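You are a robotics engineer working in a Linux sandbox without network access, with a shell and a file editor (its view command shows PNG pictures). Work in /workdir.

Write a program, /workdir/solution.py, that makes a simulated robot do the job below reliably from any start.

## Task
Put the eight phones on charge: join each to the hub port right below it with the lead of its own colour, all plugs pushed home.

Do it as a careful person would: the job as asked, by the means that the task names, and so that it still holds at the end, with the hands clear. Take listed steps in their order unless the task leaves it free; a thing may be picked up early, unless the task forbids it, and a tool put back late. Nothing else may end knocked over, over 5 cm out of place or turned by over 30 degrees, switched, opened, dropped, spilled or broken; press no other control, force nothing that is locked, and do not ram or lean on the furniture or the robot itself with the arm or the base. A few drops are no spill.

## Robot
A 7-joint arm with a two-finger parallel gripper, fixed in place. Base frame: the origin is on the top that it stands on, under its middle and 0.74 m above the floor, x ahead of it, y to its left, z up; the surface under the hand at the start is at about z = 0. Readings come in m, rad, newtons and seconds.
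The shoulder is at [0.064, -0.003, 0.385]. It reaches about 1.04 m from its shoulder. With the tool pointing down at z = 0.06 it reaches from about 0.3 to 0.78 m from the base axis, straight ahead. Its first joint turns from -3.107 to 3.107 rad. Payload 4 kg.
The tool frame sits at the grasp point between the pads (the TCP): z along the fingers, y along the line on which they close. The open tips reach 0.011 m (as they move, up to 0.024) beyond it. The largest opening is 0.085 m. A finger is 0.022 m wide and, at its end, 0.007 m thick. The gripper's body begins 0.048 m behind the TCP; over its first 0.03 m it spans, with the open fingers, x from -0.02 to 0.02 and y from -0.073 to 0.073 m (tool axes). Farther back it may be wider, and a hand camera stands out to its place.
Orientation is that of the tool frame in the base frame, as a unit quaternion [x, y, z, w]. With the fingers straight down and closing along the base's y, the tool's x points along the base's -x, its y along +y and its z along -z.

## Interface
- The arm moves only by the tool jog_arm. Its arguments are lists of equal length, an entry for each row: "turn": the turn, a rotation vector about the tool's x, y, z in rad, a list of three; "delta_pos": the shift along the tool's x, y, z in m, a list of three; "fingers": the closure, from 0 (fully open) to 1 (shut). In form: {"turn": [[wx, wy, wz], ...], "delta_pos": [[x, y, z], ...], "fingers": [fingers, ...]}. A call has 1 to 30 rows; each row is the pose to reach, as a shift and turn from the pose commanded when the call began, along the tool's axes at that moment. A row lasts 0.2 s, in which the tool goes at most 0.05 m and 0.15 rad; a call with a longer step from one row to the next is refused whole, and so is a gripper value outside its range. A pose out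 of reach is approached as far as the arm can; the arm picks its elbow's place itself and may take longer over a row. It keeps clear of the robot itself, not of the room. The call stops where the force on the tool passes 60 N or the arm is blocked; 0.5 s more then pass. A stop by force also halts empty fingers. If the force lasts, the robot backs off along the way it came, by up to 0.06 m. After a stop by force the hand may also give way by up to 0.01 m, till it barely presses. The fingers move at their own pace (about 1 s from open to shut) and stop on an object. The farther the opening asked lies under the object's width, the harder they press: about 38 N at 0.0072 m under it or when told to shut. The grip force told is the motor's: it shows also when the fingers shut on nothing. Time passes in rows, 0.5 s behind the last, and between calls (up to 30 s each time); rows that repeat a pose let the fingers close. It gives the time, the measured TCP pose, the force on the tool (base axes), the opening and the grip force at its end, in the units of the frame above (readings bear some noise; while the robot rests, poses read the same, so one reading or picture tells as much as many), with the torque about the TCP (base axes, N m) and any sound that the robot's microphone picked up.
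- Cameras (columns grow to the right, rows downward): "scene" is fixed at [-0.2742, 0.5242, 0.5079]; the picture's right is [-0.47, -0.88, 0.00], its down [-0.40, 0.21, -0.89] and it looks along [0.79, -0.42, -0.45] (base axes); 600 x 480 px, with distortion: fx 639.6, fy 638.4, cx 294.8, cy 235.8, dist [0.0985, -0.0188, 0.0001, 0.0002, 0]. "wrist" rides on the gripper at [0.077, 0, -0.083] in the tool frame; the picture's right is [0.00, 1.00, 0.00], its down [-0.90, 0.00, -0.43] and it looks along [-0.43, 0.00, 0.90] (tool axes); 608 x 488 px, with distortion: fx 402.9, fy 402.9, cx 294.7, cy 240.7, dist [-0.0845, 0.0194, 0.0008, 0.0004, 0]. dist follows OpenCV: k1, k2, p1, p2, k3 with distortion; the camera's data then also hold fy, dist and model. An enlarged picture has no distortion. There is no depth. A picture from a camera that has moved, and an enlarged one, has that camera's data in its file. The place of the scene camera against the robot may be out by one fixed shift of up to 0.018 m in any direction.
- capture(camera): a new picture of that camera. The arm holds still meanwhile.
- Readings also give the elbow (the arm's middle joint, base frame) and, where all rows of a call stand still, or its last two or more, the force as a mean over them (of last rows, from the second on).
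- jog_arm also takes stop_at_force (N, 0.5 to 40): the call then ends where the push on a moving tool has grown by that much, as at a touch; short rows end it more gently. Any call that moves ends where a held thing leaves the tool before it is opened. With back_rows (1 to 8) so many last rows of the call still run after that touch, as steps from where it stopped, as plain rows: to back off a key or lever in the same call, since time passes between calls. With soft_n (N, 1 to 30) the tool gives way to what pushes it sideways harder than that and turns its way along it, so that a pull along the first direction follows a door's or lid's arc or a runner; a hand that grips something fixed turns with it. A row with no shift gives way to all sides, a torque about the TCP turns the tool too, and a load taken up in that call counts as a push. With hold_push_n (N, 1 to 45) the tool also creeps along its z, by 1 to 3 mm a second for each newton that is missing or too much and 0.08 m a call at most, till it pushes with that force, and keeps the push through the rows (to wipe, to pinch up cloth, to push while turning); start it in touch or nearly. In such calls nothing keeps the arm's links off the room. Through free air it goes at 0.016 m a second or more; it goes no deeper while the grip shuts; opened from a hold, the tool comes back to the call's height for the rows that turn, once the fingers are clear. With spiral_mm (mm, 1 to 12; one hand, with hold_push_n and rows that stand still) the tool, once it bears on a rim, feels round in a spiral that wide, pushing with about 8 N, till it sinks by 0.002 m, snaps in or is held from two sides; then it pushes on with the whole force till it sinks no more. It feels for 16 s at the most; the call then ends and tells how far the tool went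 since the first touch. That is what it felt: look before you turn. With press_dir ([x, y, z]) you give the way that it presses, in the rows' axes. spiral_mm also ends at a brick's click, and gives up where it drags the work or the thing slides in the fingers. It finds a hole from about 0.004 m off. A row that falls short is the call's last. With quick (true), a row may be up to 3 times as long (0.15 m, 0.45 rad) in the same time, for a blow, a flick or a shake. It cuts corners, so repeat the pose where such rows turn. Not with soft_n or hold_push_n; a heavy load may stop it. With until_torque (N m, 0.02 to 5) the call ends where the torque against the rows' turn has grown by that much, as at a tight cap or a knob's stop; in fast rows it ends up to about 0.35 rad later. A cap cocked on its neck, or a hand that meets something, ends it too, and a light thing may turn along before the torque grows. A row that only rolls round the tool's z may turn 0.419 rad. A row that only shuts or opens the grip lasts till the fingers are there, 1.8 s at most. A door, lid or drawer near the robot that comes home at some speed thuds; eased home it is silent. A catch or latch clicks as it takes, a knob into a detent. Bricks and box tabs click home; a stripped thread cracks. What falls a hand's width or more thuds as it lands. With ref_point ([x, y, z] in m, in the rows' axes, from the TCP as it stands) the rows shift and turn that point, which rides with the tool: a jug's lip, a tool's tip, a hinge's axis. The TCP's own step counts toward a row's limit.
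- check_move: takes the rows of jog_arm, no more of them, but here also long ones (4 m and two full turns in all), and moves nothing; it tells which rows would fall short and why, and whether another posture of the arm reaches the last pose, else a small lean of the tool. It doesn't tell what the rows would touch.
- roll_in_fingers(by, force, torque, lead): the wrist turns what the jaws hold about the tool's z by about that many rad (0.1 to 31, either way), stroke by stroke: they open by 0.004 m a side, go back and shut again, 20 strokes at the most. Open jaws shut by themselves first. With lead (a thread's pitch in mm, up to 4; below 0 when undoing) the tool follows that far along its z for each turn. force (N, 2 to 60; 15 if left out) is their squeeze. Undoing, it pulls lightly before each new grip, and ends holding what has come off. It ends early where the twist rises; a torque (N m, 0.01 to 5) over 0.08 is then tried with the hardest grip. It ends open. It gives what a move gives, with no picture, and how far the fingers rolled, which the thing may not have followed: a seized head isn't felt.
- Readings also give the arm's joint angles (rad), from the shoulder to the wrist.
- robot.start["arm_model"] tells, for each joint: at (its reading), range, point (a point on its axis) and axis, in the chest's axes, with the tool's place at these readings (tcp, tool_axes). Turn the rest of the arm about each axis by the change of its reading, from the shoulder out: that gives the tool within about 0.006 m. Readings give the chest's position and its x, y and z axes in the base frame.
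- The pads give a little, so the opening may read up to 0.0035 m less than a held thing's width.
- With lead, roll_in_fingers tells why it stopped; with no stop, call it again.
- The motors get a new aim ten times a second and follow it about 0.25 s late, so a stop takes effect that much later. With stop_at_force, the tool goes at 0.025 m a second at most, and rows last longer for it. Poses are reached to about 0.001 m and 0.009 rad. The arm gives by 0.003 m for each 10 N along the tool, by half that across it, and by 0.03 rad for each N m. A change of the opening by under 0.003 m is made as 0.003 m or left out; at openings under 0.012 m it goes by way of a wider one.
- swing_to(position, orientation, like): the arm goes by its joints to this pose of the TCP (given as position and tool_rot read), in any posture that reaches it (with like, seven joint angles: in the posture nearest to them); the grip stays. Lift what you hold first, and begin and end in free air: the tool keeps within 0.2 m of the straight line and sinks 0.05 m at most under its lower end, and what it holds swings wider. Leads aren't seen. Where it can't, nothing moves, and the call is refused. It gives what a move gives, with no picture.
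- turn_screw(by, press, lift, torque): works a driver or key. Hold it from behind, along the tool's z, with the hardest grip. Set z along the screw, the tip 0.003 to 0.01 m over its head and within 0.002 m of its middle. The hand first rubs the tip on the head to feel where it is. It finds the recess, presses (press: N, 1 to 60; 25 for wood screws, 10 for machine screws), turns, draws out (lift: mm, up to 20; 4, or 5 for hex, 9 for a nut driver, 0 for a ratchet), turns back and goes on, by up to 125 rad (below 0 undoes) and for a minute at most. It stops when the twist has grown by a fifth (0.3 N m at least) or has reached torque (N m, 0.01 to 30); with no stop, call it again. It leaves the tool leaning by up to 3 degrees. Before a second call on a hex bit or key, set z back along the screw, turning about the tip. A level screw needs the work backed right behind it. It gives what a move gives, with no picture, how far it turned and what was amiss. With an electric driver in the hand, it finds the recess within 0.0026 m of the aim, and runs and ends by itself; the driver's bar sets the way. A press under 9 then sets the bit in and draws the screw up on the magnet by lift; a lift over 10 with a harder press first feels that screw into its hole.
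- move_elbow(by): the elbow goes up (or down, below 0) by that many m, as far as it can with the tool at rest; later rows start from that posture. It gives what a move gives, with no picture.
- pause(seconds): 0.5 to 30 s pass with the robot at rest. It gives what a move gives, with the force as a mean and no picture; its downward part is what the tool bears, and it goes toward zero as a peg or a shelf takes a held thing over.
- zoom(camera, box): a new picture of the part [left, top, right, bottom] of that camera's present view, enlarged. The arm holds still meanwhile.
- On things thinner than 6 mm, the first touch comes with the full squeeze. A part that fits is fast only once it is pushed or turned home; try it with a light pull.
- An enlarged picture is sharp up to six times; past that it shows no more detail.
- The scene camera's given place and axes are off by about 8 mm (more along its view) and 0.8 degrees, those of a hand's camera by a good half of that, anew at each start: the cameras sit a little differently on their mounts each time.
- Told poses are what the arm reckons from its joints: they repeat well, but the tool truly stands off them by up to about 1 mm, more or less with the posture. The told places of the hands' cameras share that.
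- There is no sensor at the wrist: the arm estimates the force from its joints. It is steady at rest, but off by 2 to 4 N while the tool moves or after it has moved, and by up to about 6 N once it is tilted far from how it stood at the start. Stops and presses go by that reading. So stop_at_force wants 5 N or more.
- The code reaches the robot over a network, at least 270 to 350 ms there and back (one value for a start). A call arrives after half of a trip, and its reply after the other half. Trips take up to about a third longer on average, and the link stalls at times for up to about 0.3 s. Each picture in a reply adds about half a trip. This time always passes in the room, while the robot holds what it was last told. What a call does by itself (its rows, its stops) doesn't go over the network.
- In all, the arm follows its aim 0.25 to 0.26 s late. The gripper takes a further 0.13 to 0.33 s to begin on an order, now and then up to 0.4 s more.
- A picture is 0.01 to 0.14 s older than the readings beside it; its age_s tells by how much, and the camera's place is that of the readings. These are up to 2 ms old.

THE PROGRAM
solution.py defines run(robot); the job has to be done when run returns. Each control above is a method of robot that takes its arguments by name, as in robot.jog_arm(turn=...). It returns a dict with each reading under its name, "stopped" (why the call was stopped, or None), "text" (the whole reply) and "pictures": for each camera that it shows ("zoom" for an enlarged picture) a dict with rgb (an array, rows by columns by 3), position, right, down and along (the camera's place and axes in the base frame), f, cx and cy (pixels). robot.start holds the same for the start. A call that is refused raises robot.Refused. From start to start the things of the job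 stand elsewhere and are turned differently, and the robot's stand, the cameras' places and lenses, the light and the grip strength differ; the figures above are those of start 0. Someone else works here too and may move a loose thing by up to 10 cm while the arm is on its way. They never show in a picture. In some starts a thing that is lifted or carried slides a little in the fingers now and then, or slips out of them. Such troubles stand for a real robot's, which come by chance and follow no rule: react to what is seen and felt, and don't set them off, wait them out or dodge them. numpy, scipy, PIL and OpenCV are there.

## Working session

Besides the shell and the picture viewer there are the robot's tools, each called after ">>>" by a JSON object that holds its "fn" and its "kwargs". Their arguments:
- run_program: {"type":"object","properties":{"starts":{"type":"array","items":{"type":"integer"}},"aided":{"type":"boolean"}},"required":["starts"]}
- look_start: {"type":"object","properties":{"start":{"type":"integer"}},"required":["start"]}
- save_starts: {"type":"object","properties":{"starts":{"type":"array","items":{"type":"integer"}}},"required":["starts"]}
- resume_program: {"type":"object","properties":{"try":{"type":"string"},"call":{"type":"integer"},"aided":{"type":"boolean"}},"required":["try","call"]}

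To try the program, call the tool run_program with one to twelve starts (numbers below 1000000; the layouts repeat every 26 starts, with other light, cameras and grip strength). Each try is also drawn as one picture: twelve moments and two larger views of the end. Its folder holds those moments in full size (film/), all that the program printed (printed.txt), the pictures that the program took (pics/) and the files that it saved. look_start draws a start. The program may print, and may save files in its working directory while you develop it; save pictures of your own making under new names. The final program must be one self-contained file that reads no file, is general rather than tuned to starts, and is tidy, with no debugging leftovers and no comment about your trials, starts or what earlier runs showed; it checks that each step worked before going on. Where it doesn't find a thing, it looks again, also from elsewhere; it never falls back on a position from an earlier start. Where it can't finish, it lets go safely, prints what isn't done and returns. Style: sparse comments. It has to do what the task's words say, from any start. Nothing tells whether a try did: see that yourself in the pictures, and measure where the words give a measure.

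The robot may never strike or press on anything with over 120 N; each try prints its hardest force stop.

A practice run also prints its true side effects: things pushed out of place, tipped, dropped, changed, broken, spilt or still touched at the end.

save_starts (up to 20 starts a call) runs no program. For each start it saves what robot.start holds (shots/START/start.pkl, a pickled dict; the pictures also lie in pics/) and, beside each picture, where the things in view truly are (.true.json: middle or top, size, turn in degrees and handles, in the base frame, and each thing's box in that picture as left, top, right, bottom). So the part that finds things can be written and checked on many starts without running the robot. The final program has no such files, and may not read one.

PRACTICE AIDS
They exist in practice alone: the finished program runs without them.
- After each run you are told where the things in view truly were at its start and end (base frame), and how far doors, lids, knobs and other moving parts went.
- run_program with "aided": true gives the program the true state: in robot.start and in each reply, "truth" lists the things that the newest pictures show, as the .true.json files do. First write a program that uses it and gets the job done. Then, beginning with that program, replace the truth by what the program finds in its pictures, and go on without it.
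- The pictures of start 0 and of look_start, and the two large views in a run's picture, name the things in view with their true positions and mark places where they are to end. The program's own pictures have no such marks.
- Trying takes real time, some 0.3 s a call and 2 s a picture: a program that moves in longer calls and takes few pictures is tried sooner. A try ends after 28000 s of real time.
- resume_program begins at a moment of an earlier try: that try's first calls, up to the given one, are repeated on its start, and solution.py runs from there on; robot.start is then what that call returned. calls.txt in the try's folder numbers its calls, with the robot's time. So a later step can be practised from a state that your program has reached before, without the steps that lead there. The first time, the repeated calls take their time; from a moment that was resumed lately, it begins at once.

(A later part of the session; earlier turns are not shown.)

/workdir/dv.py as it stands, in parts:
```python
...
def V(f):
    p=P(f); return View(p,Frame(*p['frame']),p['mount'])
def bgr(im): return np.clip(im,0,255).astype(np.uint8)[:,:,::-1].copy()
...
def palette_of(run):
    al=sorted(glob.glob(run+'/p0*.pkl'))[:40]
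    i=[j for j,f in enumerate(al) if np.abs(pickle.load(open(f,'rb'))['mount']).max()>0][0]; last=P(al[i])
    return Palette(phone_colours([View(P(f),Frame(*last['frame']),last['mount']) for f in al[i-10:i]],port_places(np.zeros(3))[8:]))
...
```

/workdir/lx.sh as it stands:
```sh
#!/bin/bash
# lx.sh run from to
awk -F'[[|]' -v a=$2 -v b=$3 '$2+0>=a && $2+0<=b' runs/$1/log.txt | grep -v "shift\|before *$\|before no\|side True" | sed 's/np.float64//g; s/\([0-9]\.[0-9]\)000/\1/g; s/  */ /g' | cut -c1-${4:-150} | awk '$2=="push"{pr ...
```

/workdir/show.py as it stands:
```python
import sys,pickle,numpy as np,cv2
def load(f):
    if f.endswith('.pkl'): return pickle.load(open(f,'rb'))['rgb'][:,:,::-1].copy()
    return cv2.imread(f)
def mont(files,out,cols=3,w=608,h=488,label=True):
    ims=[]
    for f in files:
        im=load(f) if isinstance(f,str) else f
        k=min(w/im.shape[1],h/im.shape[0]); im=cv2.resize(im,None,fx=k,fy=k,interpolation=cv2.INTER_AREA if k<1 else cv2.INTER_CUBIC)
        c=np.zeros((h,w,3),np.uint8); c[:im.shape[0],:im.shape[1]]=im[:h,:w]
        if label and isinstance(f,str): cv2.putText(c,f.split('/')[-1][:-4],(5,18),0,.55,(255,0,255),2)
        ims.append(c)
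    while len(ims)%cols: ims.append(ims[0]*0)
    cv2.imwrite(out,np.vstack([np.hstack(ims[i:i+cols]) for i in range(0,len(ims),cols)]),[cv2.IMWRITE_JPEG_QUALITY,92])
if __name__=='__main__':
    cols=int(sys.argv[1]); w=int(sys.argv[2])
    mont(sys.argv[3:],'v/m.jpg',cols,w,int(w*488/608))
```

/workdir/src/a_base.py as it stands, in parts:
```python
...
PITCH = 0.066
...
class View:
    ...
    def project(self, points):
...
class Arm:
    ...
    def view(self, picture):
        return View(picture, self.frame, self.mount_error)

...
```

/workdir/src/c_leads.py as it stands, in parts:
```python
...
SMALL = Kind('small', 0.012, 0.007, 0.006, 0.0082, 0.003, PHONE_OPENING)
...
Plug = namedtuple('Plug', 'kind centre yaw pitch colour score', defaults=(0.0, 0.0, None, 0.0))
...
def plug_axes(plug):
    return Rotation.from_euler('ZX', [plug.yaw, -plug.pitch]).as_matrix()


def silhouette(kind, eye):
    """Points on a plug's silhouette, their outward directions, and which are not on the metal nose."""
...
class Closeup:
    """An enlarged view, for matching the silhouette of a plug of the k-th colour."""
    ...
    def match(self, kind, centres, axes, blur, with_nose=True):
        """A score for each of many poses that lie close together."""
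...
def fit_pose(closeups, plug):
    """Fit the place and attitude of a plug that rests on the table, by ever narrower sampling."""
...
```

```bash
cd /workdir && grep -h "close 7 small" runs/03[23]_start*/log.txt /dev/null | cut -c1-100 | head -0; for r in runs/03[23]_start*; do echo $r $(grep -m1 "calib" $r/log.txt | cut -c1-150); grep -A3 "close 7 small" $r/log.txt | grep -E "close|grip" | cut -c1-150 | head -4; done; cat dv.py
```

```text
runs/032_start14 [24|12] calib [-0.0018 0.0044 -0.002 0.0063 -0.0034 -0.0043 0.2473 0.3513 0.0002 -0.0003 0. 0. -0. ] [2, 4, 5, 6, 6, 5, 4, 2, 2, 3,
[707|226] close 7 small [ 0.0466 -0.0744  0.0035] yaw -17 pitch -0 score 1.04 no truth
[710|226] grip small 0.0120 tilt 0.40 strain -0.048 [-1.4005  1.4995  2.2   ] [ 0.0504 -0.0828 -0.3214] [ 0.1  1.4 -0.4  0.8  0.   0.8 -2. ]
runs/032_start15 [24|12] calib [ 0.0051 -0.0001 0.0041 -0.0043 0.0022 -0.0079 0.2465 0.3513 -0.0003 0.0005 -0. -0. -0. ] [2, 4, 5, 6, 5, 4, 4, 2, 2, 2,
[725|226] close 7 small [ 0.0588 -0.0882  0.0036] yaw -40 pitch -1 score 1.04 no truth
[728|226] grip small 0.0120 tilt 0.40 strain -0.081 [-0.9005 -1.0996  0.6   ] [-0.3833 -0.4085  0.436 ] [ 0.1  1.3 -0.3  1.   0.   0.5 -2.5]
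runs/032_start17 [24|12] calib [ 0.004 0.0033 -0.0041 -0.0049 0.0074 0.0045 0.2966 0.3519 -0.0003 -0. 0.0001 -0.0001 0.0001] [2, 4, 5, 6, 6, 5, 4, 2, 2, 3,
[632|196] close 7 small [ 0.0588 -0.0829  0.0038] yaw -37 pitch -1 score 1.01 no truth
[635|196] grip small 0.0122 tilt 0.55 strain -0.059 [ 1.2 -3.   4.9] [ 0.0357  0.3599 -0.0366] [ 0.   1.4 -0.4  0.9 -0.   0.5 -2.2]
runs/032_start18 [26|13] calib [ 0.0051 0.0001 0.002 -0.001 0.0105 0.0009 0.3529 0.0744 -0.0001 -0.7855 0. -0.0001 0.0001] [2, 3, 5, 6, 6, 5, 4, 2, 1, 2,
[853|274] close 7 small [ 0.0583 -0.0874  0.0035] yaw -39 pitch 0 score 1.07 no truth
[856|274] grip small 0.0122 tilt 0.15 strain -0.069 [ 2.0505  0.9194 -2.7   ] [ 0.1521 -0.2253  0.3324] [-0.7  1.3 -0.3  0.9  0.2  0.8 -2.5]
runs/032_start19 [24|12] calib [-0.0033 0.0029 -0.0066 -0.0032 -0.0034 0.011 0.2975 0.3519 0.0005 -0.0004 0.0001 -0.0002 0.0001] [2, 5, 5, 7, 6, 5, 4, 2, 2, 3,
[736|208] close 7 small [ 0.0505 -0.0809  0.0036] yaw -25 pitch -0 score 1.08 no truth
[739|208] grip small 0.0122 tilt 0.55 strain -0.036 [0.8984 4.5003 0.8   ] [ 0.1784  0.4744 -0.2828] [ 0.   1.5 -0.5  0.7 -0.   0.7 -2. ]
runs/032_start22 [24|12] calib [-0.0039 0.0058 0.0004 -0.0009 0.0015 -0.0029 0.2963 0.351 0.0001 0.0018 0. -0.0001 0.0001] [2, 4, 5, 6, 6, 5, 4, 2, 2, 3,
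[885|269] close 7 small [ 0.061  -0.0852  0.0039] yaw -29 pitch 2 score 0.92 no truth
[888|269] grip small 0.0120 tilt 0.55 strain -0.030 [ 0.8952 -2.7016  0.    ] [ 0.031  -0.4431  0.2113] [ 0.1  1.4 -0.4  0.7 -0.1  0.8 -2.1]
runs/032_start24 [24|12] calib [-0.0016 0.0002 0.0012 -0.0029 0.0001 -0.0028 0.2471 0.3514 0. 0.002 0.0001 -0.0001 0.0001] [2, 4, 5, 5, 6, 4, 4, 2, 2, 3,
[1626|600] close 7 small [ 0.0595 -0.0813  0.0035] yaw -31 pitch 0 score 1.02 no truth
[1629|600] grip small 0.0119 tilt 0.40 strain -0.061 [ 0.2986 -0.7006 -0.6   ] [-0.4618  0.0708  0.1466] [ 0.1  1.3 -0.3  0.9  0.   0.7 -2.3]
[1642|605] close 7 small [ 0.0962 -0.0677  0.0046] yaw -47 pitch -6 score 0.81 no truth
[1728|634] close 7 small [ 0.0624 -0.0712  0.0035] yaw -21 pitch -0 score 0.87 no truth
runs/032_start6 [24|12] calib [-0.0032 0.0039 0.0059 0.0046 0.0112 -0.0036 0.3 0.3014 0.001 -0.0002 0.0001 -0. -0. ] [1, 4, 5, 5, 6, 4, 3, 1, 2, 2,
[685|203] close 7 small [ 0.0588 -0.0848  0.0035] yaw -37 pitch -0 score 1.06 no truth
[688|203] grip small 0.0120 tilt 0.45 strain -0.042 [ 0.4005 -2.5999  3.2   ] [-0.1523  0.39   -0.0005] [ 0.   1.4 -0.3  0.8 -0.1  0.7 -2.2]
runs/033_start1 [24|12] calib [ 0.0077 0.0009 -0.0094 -0.0065 0.0037 -0.0036 0.2465 0.3511 -0.0004 0.0002 0. 0.0001 -0.0001] [2, 3, 5, 7, 6, 6, 4, 2, 2, 3,
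[658|196] close 7 small [ 0.0589 -0.0863  0.0035] yaw -36 pitch 0 score 1.03 no truth
[661|196] grip small 0.0120 tilt 0.40 strain -0.072 [ 2.0999 -0.5003 -1.6   ] [0.2492 0.1665 0.5302] [ 0.1  1.3 -0.3  1.   0.   0.6 -2.4]
runs/033_start11 [24|12] calib [-0.0027 0.0031 -0.0072 0.0066 -0.0031 0.0015 0.2971 0.3523 0. -0.0001 0. -0.0001 0.0001] [2, 4, 5, 6, 6, 5, 4, 2, 2, 3,
[638|190] close 7 small [ 0.0598 -0.0796  0.0035] yaw -35 pitch -0 score 1.02 no truth
[641|190] grip small 0.0120 tilt 0.50 strain -0.040 [ 1.5    -0.0999  0.1   ] [ 0.0515 -0.1953  0.2003] [ 0.1  1.4 -0.4  0.7  0.1  0.7 -2.3]
runs/033_start12 [24|12] calib [-0.0032 0.0021 0.0002 -0.0086 -0.0046 0.004 0.2966 0.352 -0.0003 0.0004 0. 0.0001 -0.0001] [2, 4, 5, 6, 6, 5, 4, 2, 2, 3,
[832|245] close 7 small [ 0.0455 -0.0559  0.0036] yaw -9 pitch -1 score 1.06 no truth
[835|245] grip small 0.0121 tilt 0.65 strain 0.002 [0.1007 1.7    3.4   ] [ 0.2636 -0.277   0.2779] [ 0.1  1.6 -0.4  0.3 -0.2  1.1 -1.6]
runs/033_start19 [24|12] calib [-0.0031 0.0027 -0.0067 -0.0029 -0.004 0.0106 0.2976 0.3517 0.0003 0.0002 0.0001 -0.0002 0.0002] [2, 5, 5, 6, 6, 5, 4, 2, 2, 3,
[709|208] close 7 small [ 0.0625 -0.0775  0.0035] yaw -21 pitch -0 score 0.84 no truth
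[712|208] grip small 0.0125 tilt 0.65 strain -0.021 [1.2006 3.1998 4.3   ] [ 1.9995 -1.3821  2.5564] [-0.   1.5 -0.6  0.6 -0.1  0.8 -1.8]
[880|255] close 7 small [ 0.0543 -0.1032  0.0037] yaw -15 pitch -2 score 0.70 no truth
runs/033_start2 [24|12] calib [ 0. 0.0001 -0.0074 0.0025 0.0079 0.0026 0.2474 0.3516 -0. -0.0005 -0. -0.0001 0.0001] [2, 4, 5, 7, 6, 5, 4, 2, 2, 3,
[728|214] close 7 small [ 0.0623 -0.0707  0.0035] yaw -24 pitch 0 score 0.93 no truth
[731|214] grip small 0.0120 tilt 0.40 strain -0.044 [0.1999 0.2001 0.1   ] [ 0.1224 -0.3959  0.1467] [ 0.1  1.4 -0.3  0.8 -0.   0.8 -2.1]
runs/033_start20 [24|12] calib [-0.0019 -0.0006 -0.007 -0.002 0.003 0.0063 0.2974 0.3517 -0.0006 -0. -0. -0.0001 0.0001] [2, 4, 5, 7, 6, 5, 4, 2, 2, 3,
[662|196] close 7 small [ 0.0594 -0.0812  0.0036] yaw -33 pitch -1 score 1.01 no truth
[665|196] grip small 0.0120 tilt 0.50 strain -0.039 [ 0.3 -0.5  2.2] [ 0.212  -0.4925 -0.1064] [ 0.1  1.4 -0.4  0.7 -0.   0.7 -2.2]
runs/033_start21 [24|12] calib [ 0.0049 0.0031 -0.0109 0.0023 0.0007 -0.0016 0.2473 0.3508 -0.0006 -0.0006 -0. 0.0001 -0.0001] [2, 5, 5, 8, 6, 5, 4, 2, 2, 3,
[641|185] close 7 small [ 0.0601 -0.0822  0.0035] yaw -33 pitch 0 score 1.00 no truth
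[644|185] grip small 0.0120 tilt 0.40 strain -0.065 [-0.9993 -1.2006 -0.3   ] [ 0.0593 -0.5231  0.4839] [ 0.1  1.3 -0.3  0.9  0.   0.7 -2.3]
runs/033_start23 [24|12] calib [-0.0058 0.0046 0.0036 -0.0033 -0.0032 -0.0024 0.298 0.3523 0.0003 -0.0013 -0.0001 -0.0002 0.0003] [2, 4, 5, 6, 6, 4, 4, 2, 2, 3,
[664|191] close 7 small [ 0.0599 -0.0771  0.0037] yaw -37 pitch -1 score 1.05 no truth
[667|191] grip small 0.0120 tilt 0.50 strain -0.046 [-0.3994 -0.5005  0.6   ] [-0.0365 -0.3898  0.0397] [ 0.1  1.4 -0.4  0.8 -0.   0.6 -2.3]
[807|227] close 7 small [ 0.0615 -0.0616  0.0038] yaw -27 pitch -1 score 0.99 no truth
[810|227] grip small 0.0120 tilt 0.55 strain -0.029 [ 0.6003 -0.1992  0.2   ] [ 0.3639 -0.4013  0.0772] [ 0.1  1.5 -0.4  0.7 -0.1  0.7 -2. ]
runs/033_start25 [24|12] calib [ 0.0015 0.0061 -0.0024 -0.0001 -0.0013 0.0047 0.2974 0.3519 -0. -0.0003 -0. -0.0001 0.0001] [2, 4, 5, 5, 5, 5, 4, 2, 2, 3,
[711|208] close 7 small [ 0.0583 -0.0922  0.0035] yaw -45 pitch -0 score 1.06 no truth
[714|208] grip small 0.0120 tilt 0.50 strain -0.061 [-0.1998 -0.6001  0.7   ] [-0.3468 -0.1907 -0.4123] [ 0.1  1.3 -0.3  0.9 -0.   0.5 -2.5]
runs/033_start4 [24|12] calib [ 0.0046 -0.0011 0.0034 -0.001 0.0025 -0.0017 0.2472 0.3518 -0.0004 -0.0001 0. -0. 0. ] [2, 4, 5, 5, 6, 4, 4, 2, 2, 2,
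[664|192] close 7 small [ 0.0577 -0.0929  0.0035] yaw -44 pitch -0 score 1.03 no truth
[667|192] grip small 0.0121 tilt 0.40 strain -0.086 [-2.0999 -0.9002  1.1   ] [0.4266 0.2522 0.4517] [ 0.1  1.3 -0.3  1.   0.1  0.5 -2.6]
runs/033_start5 [24|12] calib [-0.0028 0.0015 -0.0017 -0.0017 -0.0046 -0.0072 0.2969 0.3022 -0.0002 -0.0005 0. -0.0001 0. ] [2, 4, 5, 6, 6, 5, 4, 2, 2, 3,
[712|208] close 7 small [ 0.06   -0.0841  0.0035] yaw -33 pitch 0 score 1.05 no truth
[715|208] grip small 0.0119 tilt 0.40 strain -0.028 [ 0.5999  0.2003 -0.3   ] [-0.4309  0.2387 -0.2049] [ 0.1  1.4 -0.3  0.6 -0.   0.8 -2.2]
runs/033_start8 [24|12] calib [ 0.0018 -0.0046 0.0072 -0.0046 0.005 0.0009 0.2474 0.3021 -0.0002 -0.0012 -0.0001 -0.0001 0.0001] [2, 4, 5, 5, 4, 4, 4, 2, 2, 2,
[819|264] close 7 small [ 0.0348 -0.0234  0.0037] yaw 9 pitch -1 score 0.99 no truth
[822|264] grip small 0.0120 tilt 0.25 strain 0.001 [-0.4018  1.4995  0.3   ] [-0.0512  0.157  -0.0245] [ 0.2  1.5 -0.4  0.3  0.1  1.3 -1.7]
import pickle,glob,sys,numpy as np,cv2,time
from show import mont
np.set_printoptions(precision=4,suppress=True,linewidth=200)
for f in sorted(glob.glob('/workdir/src/[a-z]_*.py')): exec(compile(open(f).read(),f,'exec'))
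def note(*a): print(*a)
def P(f):
    p=pickle.load(open(f,'rb'))
    if 'png' in p: p['rgb']=cv2.imdecode(p.pop('png'),1)[:,:,::-1].copy()
    return p
def V(f):
    p=P(f); return View(p,Frame(*p['frame']),p['mount'])
def bgr(im): return np.clip(im,0,255).astype(np.uint8)[:,:,::-1].copy()
SC=[]
NAMES='red yellow blue white green purple orange black'.split()
def palette_of(run):
    al=sorted(glob.glob(run+'/p0*.pkl'))[:40]
    i=[j for j,f in enumerate(al) if np.abs(pickle.load(open(f,'rb'))['mount']).max()>0][0]; last=P(al[i])
    return Palette(phone_colours([View(P(f),Frame(*last['frame']),last['mount']) for f in al[i-10:i]],port_places(np.zeros(3))[8:]))
def draw(tm,leads,k=1.0):
    im=cv2.resize(bgr(tm.rgb),None,fx=k,fy=k)
    px=lambda p: np.round((tm.pixels(p)+.5)*k).astype(np.int32)
    for l in leads.values():
        for q,v in zip(px(l.cable),l.shown): cv2.circle(im,tuple(q),1,(255,255,0) if v>.4 else (255,0,255),-1)
        for p in l.plugs.values():
            R=turn_z(p.yaw); w=p.kind.width/2
            cv2.polylines(im,[px(p.centre+np.array([[-w,-.011,0],[w,-.011,0],[w,.011,0],[0,.02,0],[-w,.011,0]])@R.T)],True,(255,0,255) if p.kind is WIDE else (255,255,0),1)
    im=im[::-1].copy()
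    for j,l in leads.items():
        for p in l.plugs.values():
            q=px(p.centre); cv2.putText(im,'%s%.0f'%('RYBWGPOK'[j],p.score*100),(q[0]-14,im.shape[0]-q[1]-int(22*k)),0,.4,(0,0,0),1)
    return im
```

```bash
cd /workdir && python3 - <<'E'
from dv import *
ims=[]
for n in (205,206,207,208,209,227,228,254,255):
    ims.append(bgr(V('runs/033_start19/p%03d.pkl'%n).rgb))
mont(ims,'v/m.jpg',3,456,366)
E
```

```text
(no output)
```

View /workdir/v/m.jpg

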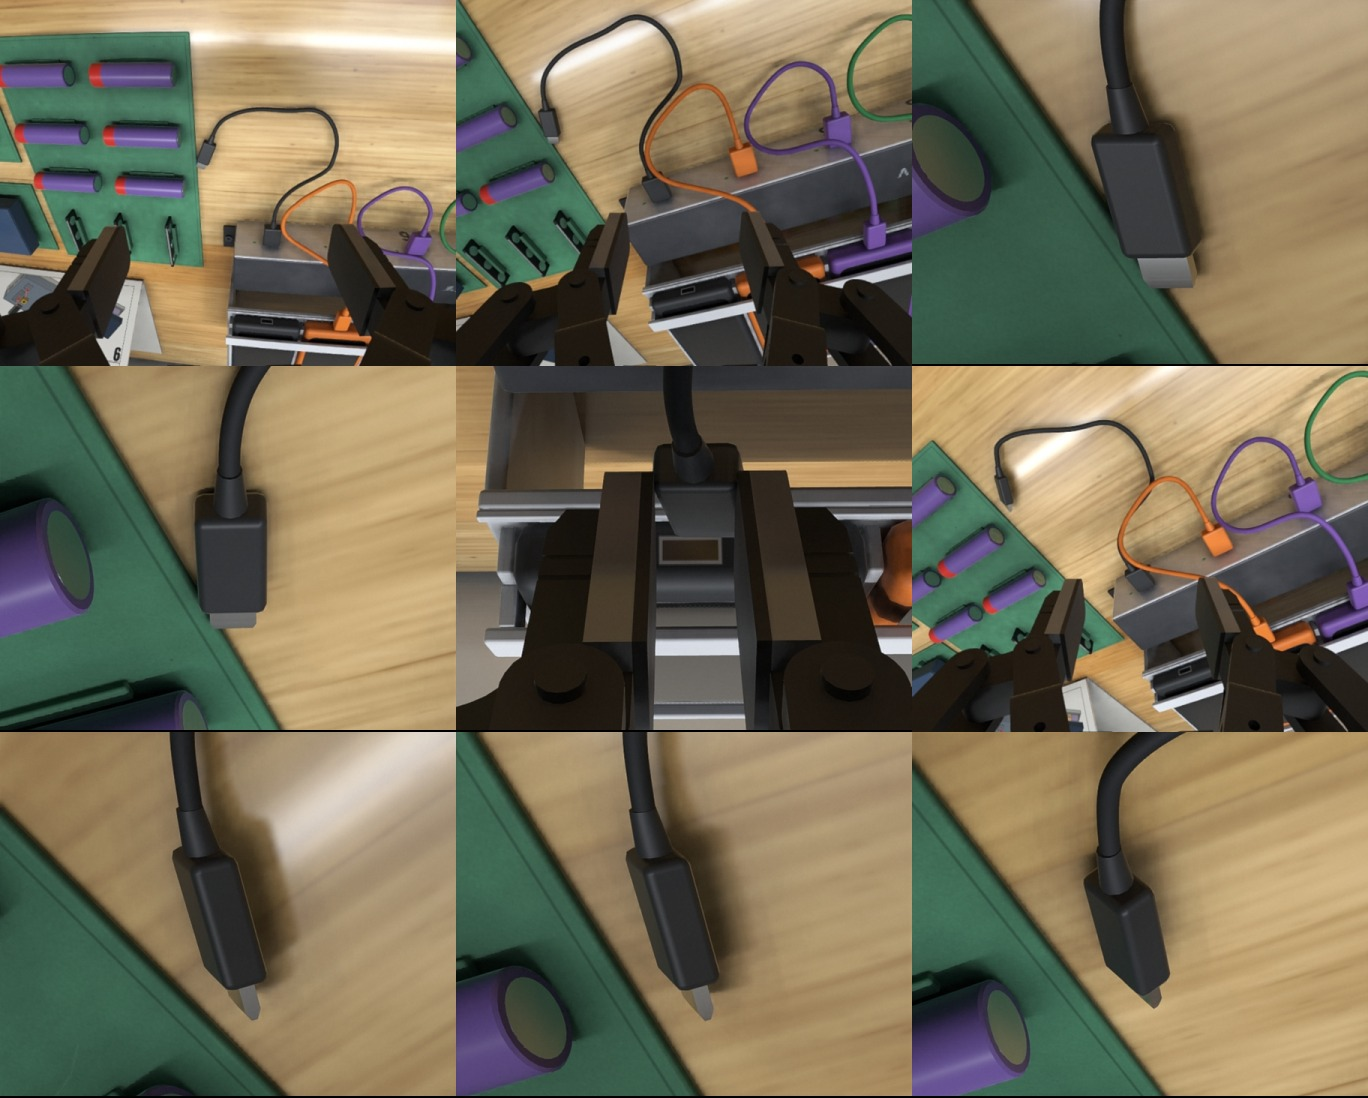

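```bash
cd /workdir && python3 - <<'E'
from dv import *
ims=[]
for n in (213,305,319,338,365,384,398,417,436,451,502,522):
    ims.append(bgr(V('runs/033_start19/p%03d.pkl'%n).rgb))
mont(ims,'v/m.jpg',4,380,305)
E
./lx.sh 033_start19 1790 2040 | cut -c1-200 | grep -v "^\[.*standoff" | head -70
```

```text
[1794|501] inspect 7 [-1.0, -1000.0]
[1796|502] EV cannot (array([ 0.032 , -0.0372, 0.0035]), 0.86)
[1796|502] EV unplug
[1800|502] grip wide 0.0160 tilt 0.35 strain 0.010 [-1.6993 3.7003 1.1 ] [-0.77 0.1563 -1.3848] [ 0.3 1.5 -0.4 0.3 0. 1.2 -1.8]
[1801|502] ! jog_arm None ['heard: pop']
[1806|503] inspect 7 [-1000.0, -1000.0]
[1806|503] inspect 7 [-1000.0, -1000.0]
[1809|505] inspect 6 [-0.2, -1000.0]
[1812|507] inspect 5 [-0.0, -1.0]
[1815|509] inspect 4 [-1.0, -0.8]
[1818|511] inspect 3 [-0.2, -0.8]
[1821|513] inspect 2 [-0.2, -1.0]
[1824|515] inspect 1 [-0.0, -0.8]
[1827|517] inspect 0 [-0.5, -1.0]
[1827|517] === port 6 3145.2
[1829|518] inspect 6 [-0.2, -1000.0]
[1837|522] EV cannot None
[1837|522] EV unplug
[1841|522] grip wide 0.0160 tilt 0.15 strain -0.030 [ 1.3999 -0.6002 2.4 ] [ 0.73 -1.1586 -0.2324] [ 0.4 1.3 -0.2 0.7 0.1 1.1 -2. ]
[1842|522] ! jog_arm stopped in row 3: the held thing left the tool; the commanded pose is now the measured one ['heard: pop']
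[1847|523] inspect 6 [-1000.0, -1000.0]
[1859|528] scan 6:2/0.6 7:2/0.6 map528
[1859|528] park 7 drag 5 [ 0.4724 -0.1301 0.002 ] [ 0.46 -0.33 0. ] 0.0
[1864|529] grip cable 0.0016 tilt -0.20 strain -0.032 [0.7004 2.1999 1.7 ] [-0.1132 0.3356 0.5332] [ 0.1 1.4 -0.6 0.7 0.6 1. 0.3]
[1880|534] scan 6:2/0.6 7:2/0.7 map534
[1880|534] park 6 lift 2 [ 0.437 -0.0791 0.002 ] [ 0.24 -0.41 0. ] 0.0
[1885|535] grip cable 0.0 tilt -0.15 strain -0.038 [ 0.8998 -1.3002 4.9 ] [ 1.7078 -2.6966 2.1676] [ 0.2 1.4 -0.5 0.7 0.6 1. -0.3]
[1903|540] scan 6:2/0.6 7:2/0.7 map540
[1903|540] park 6 lift 0 [ 0.4326 -0.077 0.002 ] [ 0.24 -0.41 0. ] 0.0
[1908|541] grip cable 0.0016 tilt 0.15 strain -0.054 [1.0002 1.0998 2.9 ] [-0.2904 -0.0018 0.3676] [ 0.6 1.3 0.5 0.9 -0.6 0.9 -3. ]
[1927|546] scan 6:2/0.8 7:2/0.7 map546
[1927|546] park 6 lift 1 [ 0.2246 -0.3942 0.002 ] [ 0.24 -0.41 0. ] 0.0
[1933|547] grip cable 0.0019 tilt 0.15 strain -0.210 [0.7003 1.6999 1. ] [-0.2214 -0.151 0.0676] [-0.4 1.1 -0.6 1.7 1.1 0.8 0.4]
[1951|552] scan 6:2/0.8 7:2/0.7 map552
[1951|552] park 6 lift 0 [ 0.2479 -0.4103 0.002 ] [ 0.24 -0.41 0. ] 0.0
[1956|553] grip cable 0.0019 tilt 0.15 strain -0.179 [0.4002 0.8999 1.3 ] [ 0.2435 -0.4569 -0.2324] [-0.4 1.1 -0.4 1.5 0.5 0.8 -0.6]
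[1974|558] scan 6:2/0.8 7:2/0.7 map558
[1977|560] side 1.0629
[1979|561] close 6 wide [-0.1501 -0.3178 0.0043] yaw -49 pitch 2 score 1.11 no truth
[1982|561] grip wide 0.0160 tilt 0.15 strain -0.184 [1.6002 1.0997 1.2 ] [ 0.7955 -0.5591 0.1734] [-0. 1. -0.1 1.8 -0.1 0.2 -2.3]
[1987|562] sight [ 0. 0. -0.1] 0.1535
6.7/7.4 10.3/5.7 15.5/4.2 
[1994|563] ! jog_arm None ['heard: snap']
15.6/0.1 20.9/-0.1 25.6/-0.3 28.5/-0.4 
[2002|564] inspect 6 [-0.0, -1000.0]
[2007|567] side 0.9745
[2009|568] close 6 small [ 0.0866 -0.048 0.005 ] yaw -30 pitch 7 score 0.80 no truth
[2012|568] grip small 0.0077 tilt 0.45 strain -0.025 [-0.3995 3.1001 4.8 ] [0.4119 0.0781 2.1601] [ 0.3 1.4 -0.2 0.6 -0.1 0.9 -2.3]
[2012|568] SETBACK 6 the plug is not square in the fingers 
[2017|569] inspect 6 [-0.5, -1000.0]
[2022|572] side 0.9975
[2024|573] close 6 small [ 0.0892 -0.0447 0.0046] yaw -31 pitch 6 score 0.79 no truth
[2027|573] grip small 0.0077 tilt 0.45 strain -0.028 [0.2005 2.7 2.9 ] [ 0.358 0.1132 -0.158 ] [ 0.3 1.4 -0.2 0.6 -0.1 0.9 -2.3]
[2027|573] SETBACK 6 the plug is not square in the fingers 
[2032|574] inspect 6 [-0.2, -1000.0]
[2032|574] EV unplug
[2036|574] grip wide 0.0160 tilt 0.15 strain -0.030 [-2.1999 0.8004 1.8 ] [ 0.0302 -0.0585 0.1676] [ 0.4 1.3 -0.2 0.7 0.1 1.1 -2. ]
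[2037|574] ! jog_arm None ['heard: pop']
```

View /workdir/v/m.jpg

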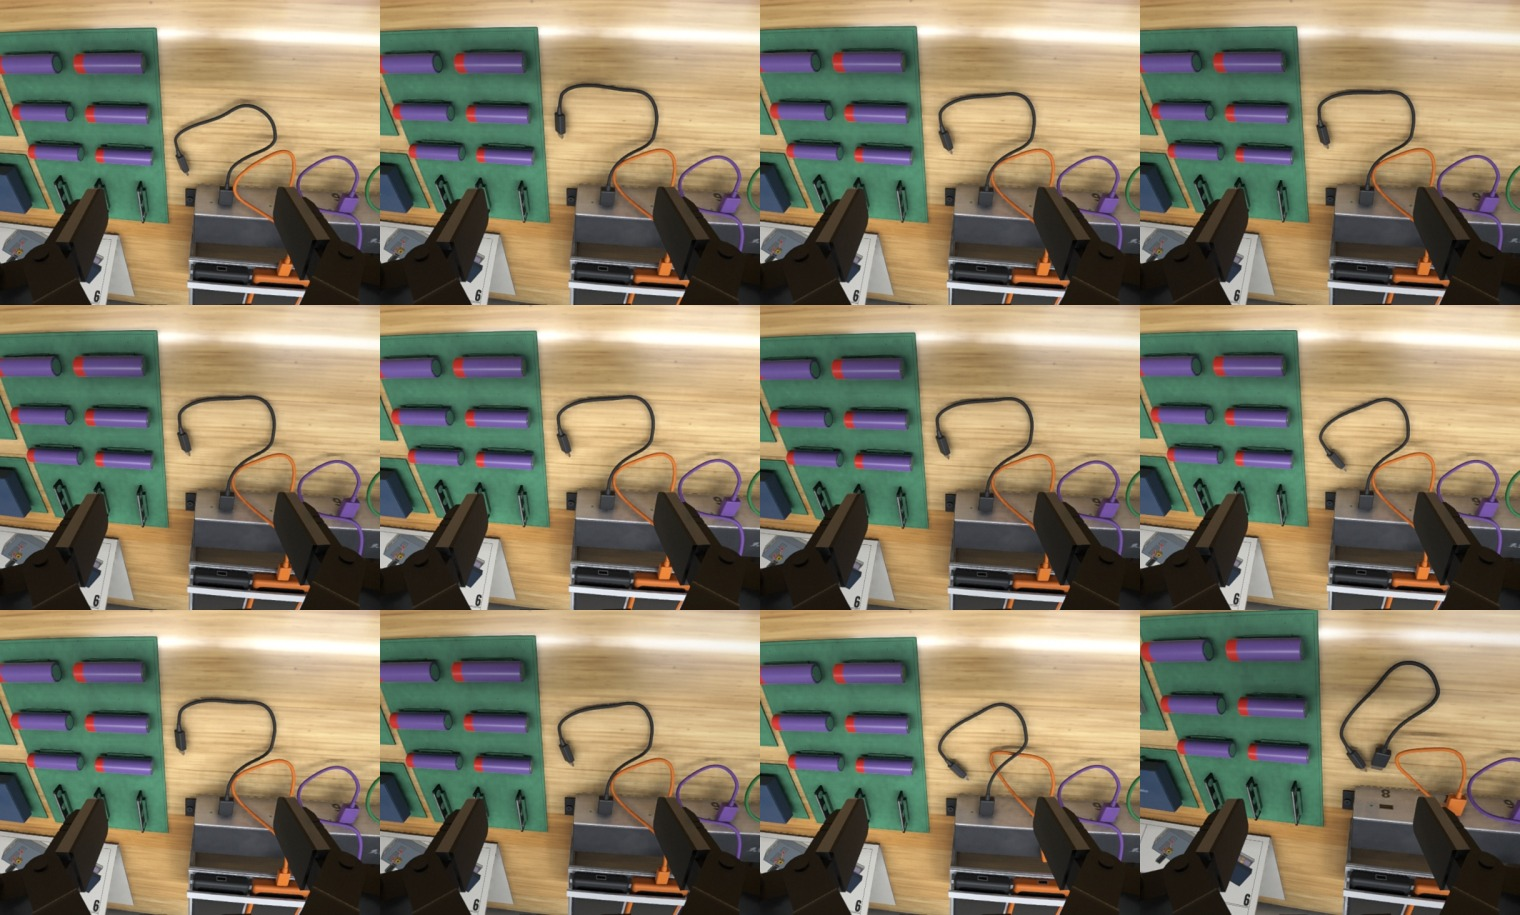

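```bash
cd /workdir; cat > ps.py <<'E'
import re,glob,sys
from collections import Counter
rows=[]
for run in sys.argv[1:]:
  for f in sorted(glob.glob('runs/%s_start*/log.txt'%run)):
    kind=None;seq=[];snap=False;g=None
    def flush():
        global seq,snap
        if seq: rows.append((f[5:-8],kind,snap,seq,g,at))
        seq=[];snap=False
    for l in open(f):
        m=re.match(r'\[(\d+)\|\d+\] grip (\w+) ([\d.]+) tilt (\S+) strain (\S+) \[(.*?)\] \[(.*?)\]',l)
        if m: flush(); kind=m[2]; g=(float(m[3]),float(m[4]),[round(float(x),1) for x in m[7].split()])
        m=re.match(r'\[(\d+)\|\d+\]\s+push (\d+) (\S+) (\S+)',l)
        if m:
            if m[2]=='5': flush(); at=m[1]
            seq.append((float(m[3]),float(m[4])))
        if 'snap' in l: snap=True
    flush()
if __name__=='__main__':
  import numpy as np
  for kind in ('small','wide'):
    ok=[r for r in rows if r[1]==kind and r[2]]
    print(kind,len(ok),'max short at push>f (successes):',[(f,round(max([s for r in ok for p,s in r[3] if p>f],default=0),1)) for f in (8,10,12,14,16,18,20,22)], 'min short',sorted(min(s for p,s in r[3]) for r in ok)[:8])
    print(' widths',np.percentile([r[4][0] for r in ok],[0,2,50,98,100]),'grip err z',np.percentile([r[4][2][2] for r in ok],[0,2,50,98,100]))
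    for r in rows:
        if r[1]==kind and not r[2] and not ('start19' in r[0] and int(r[5])>1000): print(' ',r[0],r[5],r[4],' '.join('%.0f/%.1f'%x for x in r[3]))
E
python3 ps.py 032 033
```

```text
small 158 max short at push>f (successes): [(8, 4.7), (10, 3.7), (12, 3.0), (14, 3.0), (16, 2.5), (18, 2.0), (20, 2.0), (22, 1.3)] min short [-7.3, -4.5, -3.8, -3.7, -3.6, -3.5, -3.5, -3.4]
 widths [0.0119 0.0119 0.012  0.0122 0.0128] grip err z [-0.7   -0.486  0.1    0.8    1.7  ]
  033_start19 719 (0.0125, 0.65, [2.0, -1.4, 2.6]) 9/5.2 12/5.1 16/4.5 20/3.8 13/-6.9 9/-15.2 8/-16.6
  033_start23 674 (0.012, 0.5, [-0.0, -0.4, 0.0]) 6/5.1 12/4.9 15/4.7 17/3.5 19/-1.5
  033_start8 491 (0.012, 0.15, [0.3, -0.1, -0.4]) 7/5.2 12/5.0 16/4.9 19/4.7 22/4.4 23/2.4 24/-1.0
wide 193 max short at push>f (successes): [(8, 6.6), (10, 6.6), (12, 6.5), (14, 6.5), (16, 5.7), (18, 5.3), (20, 5.1), (22, 5.1)] min short [-3.2, -3.1, -2.9, -2.7, -2.5, -2.4, -2.4, -2.2]
 widths [0.0158 0.0158 0.016  0.0161 0.0161] grip err z [-0.9 -0.6  0.1  0.8  1.3]
  032_start22 470 (0.0161, 0.15, [-0.1, -0.4, 0.8]) 10/9.9 11/8.5 14/7.1 19/7.0 23/6.8 18/-1.5
  032_start22 531 (0.0161, 0.3, [0.6, 0.5, 2.0]) 7/8.3 11/8.2 15/8.0 19/7.9
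  032_start22 540 (0.0161, 0.3, [0.6, 0.5, 2.0]) 8/8.3 11/8.0 16/7.9
  032_start22 548 (0.0161, 0.3, [0.6, 0.5, 2.0]) 6/6.8 12/6.6 16/6.1 20/5.9 23/5.4 24/2.5 24/-2.8
  032_start22 777 (0.0161, 0.35, [0.2, 0.6, -0.4]) 7/8.3 12/8.1 14/7.7 18/4.9 16/-3.9
  033_start19 932 (0.016, 0.65, [0.0, 0.1, 0.5]) 6/6.7 10/5.0 13/4.6 17/4.1 20/3.5 24/0.1 23/-3.3
  033_start21 253 (0.0161, 0.55, [0.2, 0.1, 0.2]) 4/6.9 7/5.8 10/4.3 15/3.8 19/3.3 23/2.4 23/1.3
  033_start23 631 (0.0159, 0.35, [-0.1, -0.5, 0.6]) 6/6.6 10/5.5 15/4.6 18/3.6 20/0.7 20/-4.4
  033_start23 693 (0.0159, 0.35, [-0.2, -1.0, 0.1]) 6/1.4 8/0.3 10/-0.7 15/-0.9 19/-1.1
  033_start4 433 (0.0161, 0.15, [-0.1, -0.1, 0.3]) 6/8.3 11/8.2 15/8.1
  033_start4 441 (0.0161, 0.15, [-0.1, -0.1, 0.3]) 7/8.4 12/8.2 16/8.1
```

```bash
cd /workdir
cat > t25.py <<'E'
from dv import *
def outl(c,plug,col=(0,255,255)):
    im=bgr(c.view.rgb); A=plug_axes(plug)
    pts,_,_=silhouette(plug.kind,(c.view.origin-plug.centre)@A)
    for q in c.view.project(plug.centre+pts@A.T): cv2.circle(im,tuple(np.round(q).astype(int)),3,col,-1)
    return im
if __name__=='__main__':
  run='runs/033_start19'; pal=palette_of(run); ims=[]
  EDGE=SMALL._replace(width=SMALL.height,height=SMALL.width,nose_width=SMALL.nose_height,nose_height=SMALL.nose_width)
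  for ns,c,yaw in (((207,208),[.0625,-.0775],-21),((254,255),[.0543,-.1032],-15),((567,568),[.0866-.066,-.048],-30)):
    k=6 if ns[0]>500 else 7
    cs=[Closeup(V(run+'/p%03d.pkl'%n),pal,k) for n in ns]
    for kind in (SMALL,EDGE):
        p=Plug(kind,np.array([7*PITCH+c[0],c[1],kind.height/2]),np.radians(yaw))
        for it in range(2):
            p=fit_pose(cs,p); print(ns,kind.width,p.centre-7*PITCH*X,np.degrees([p.yaw,p.pitch]),p.score)
        ims+=[outl(x,p) for x in cs]
  mont(ims,'v/m.jpg',4,380,305)
E
python3 t25.py
```

```text
(207, 208) 0.012 [ 0.0625 -0.0776  0.0036] [-20.5937  -0.3887] 0.8348012583900366
(207, 208) 0.012 [ 0.0625 -0.0775  0.0035] [-20.6851  -0.074 ] 0.8309432508677299
(207, 208) 0.007 [ 0.0604 -0.0762  0.0074] [-22.0577   7.9483] 0.5665925165350556
(207, 208) 0.007 [ 0.0604 -0.0763  0.0074] [-22.0907   8.0155] 0.5689777210371961
(254, 255) 0.012 [ 0.0546 -0.103   0.0035] [-15.0733  -0.7432] 0.7056625904912555
(254, 255) 0.012 [ 0.0545 -0.1031  0.0035] [-15.2261  -0.4372] 0.7020609400696571
(254, 255) 0.007 [ 0.054  -0.1033  0.0062] [-11.5252   1.3032] 0.6651767273645015
(254, 255) 0.007 [ 0.054  -0.1033  0.0063] [-11.3743   1.412 ] 0.6676415253528774
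(567, 568) 0.012 [ 0.0205 -0.0481  0.0052] [-29.7332   6.5544] 0.8178221968615509
(567, 568) 0.012 [ 0.0206 -0.0481  0.0051] [-29.8627   6.6147] 0.808385430107021
(567, 568) 0.007 [ 0.0179 -0.0491  0.0069] [-28.0603   4.9152] 0.6512685019862892
(567, 568) 0.007 [ 0.0179 -0.049   0.007 ] [-28.0099   5.989 ] 0.64321789405519
```

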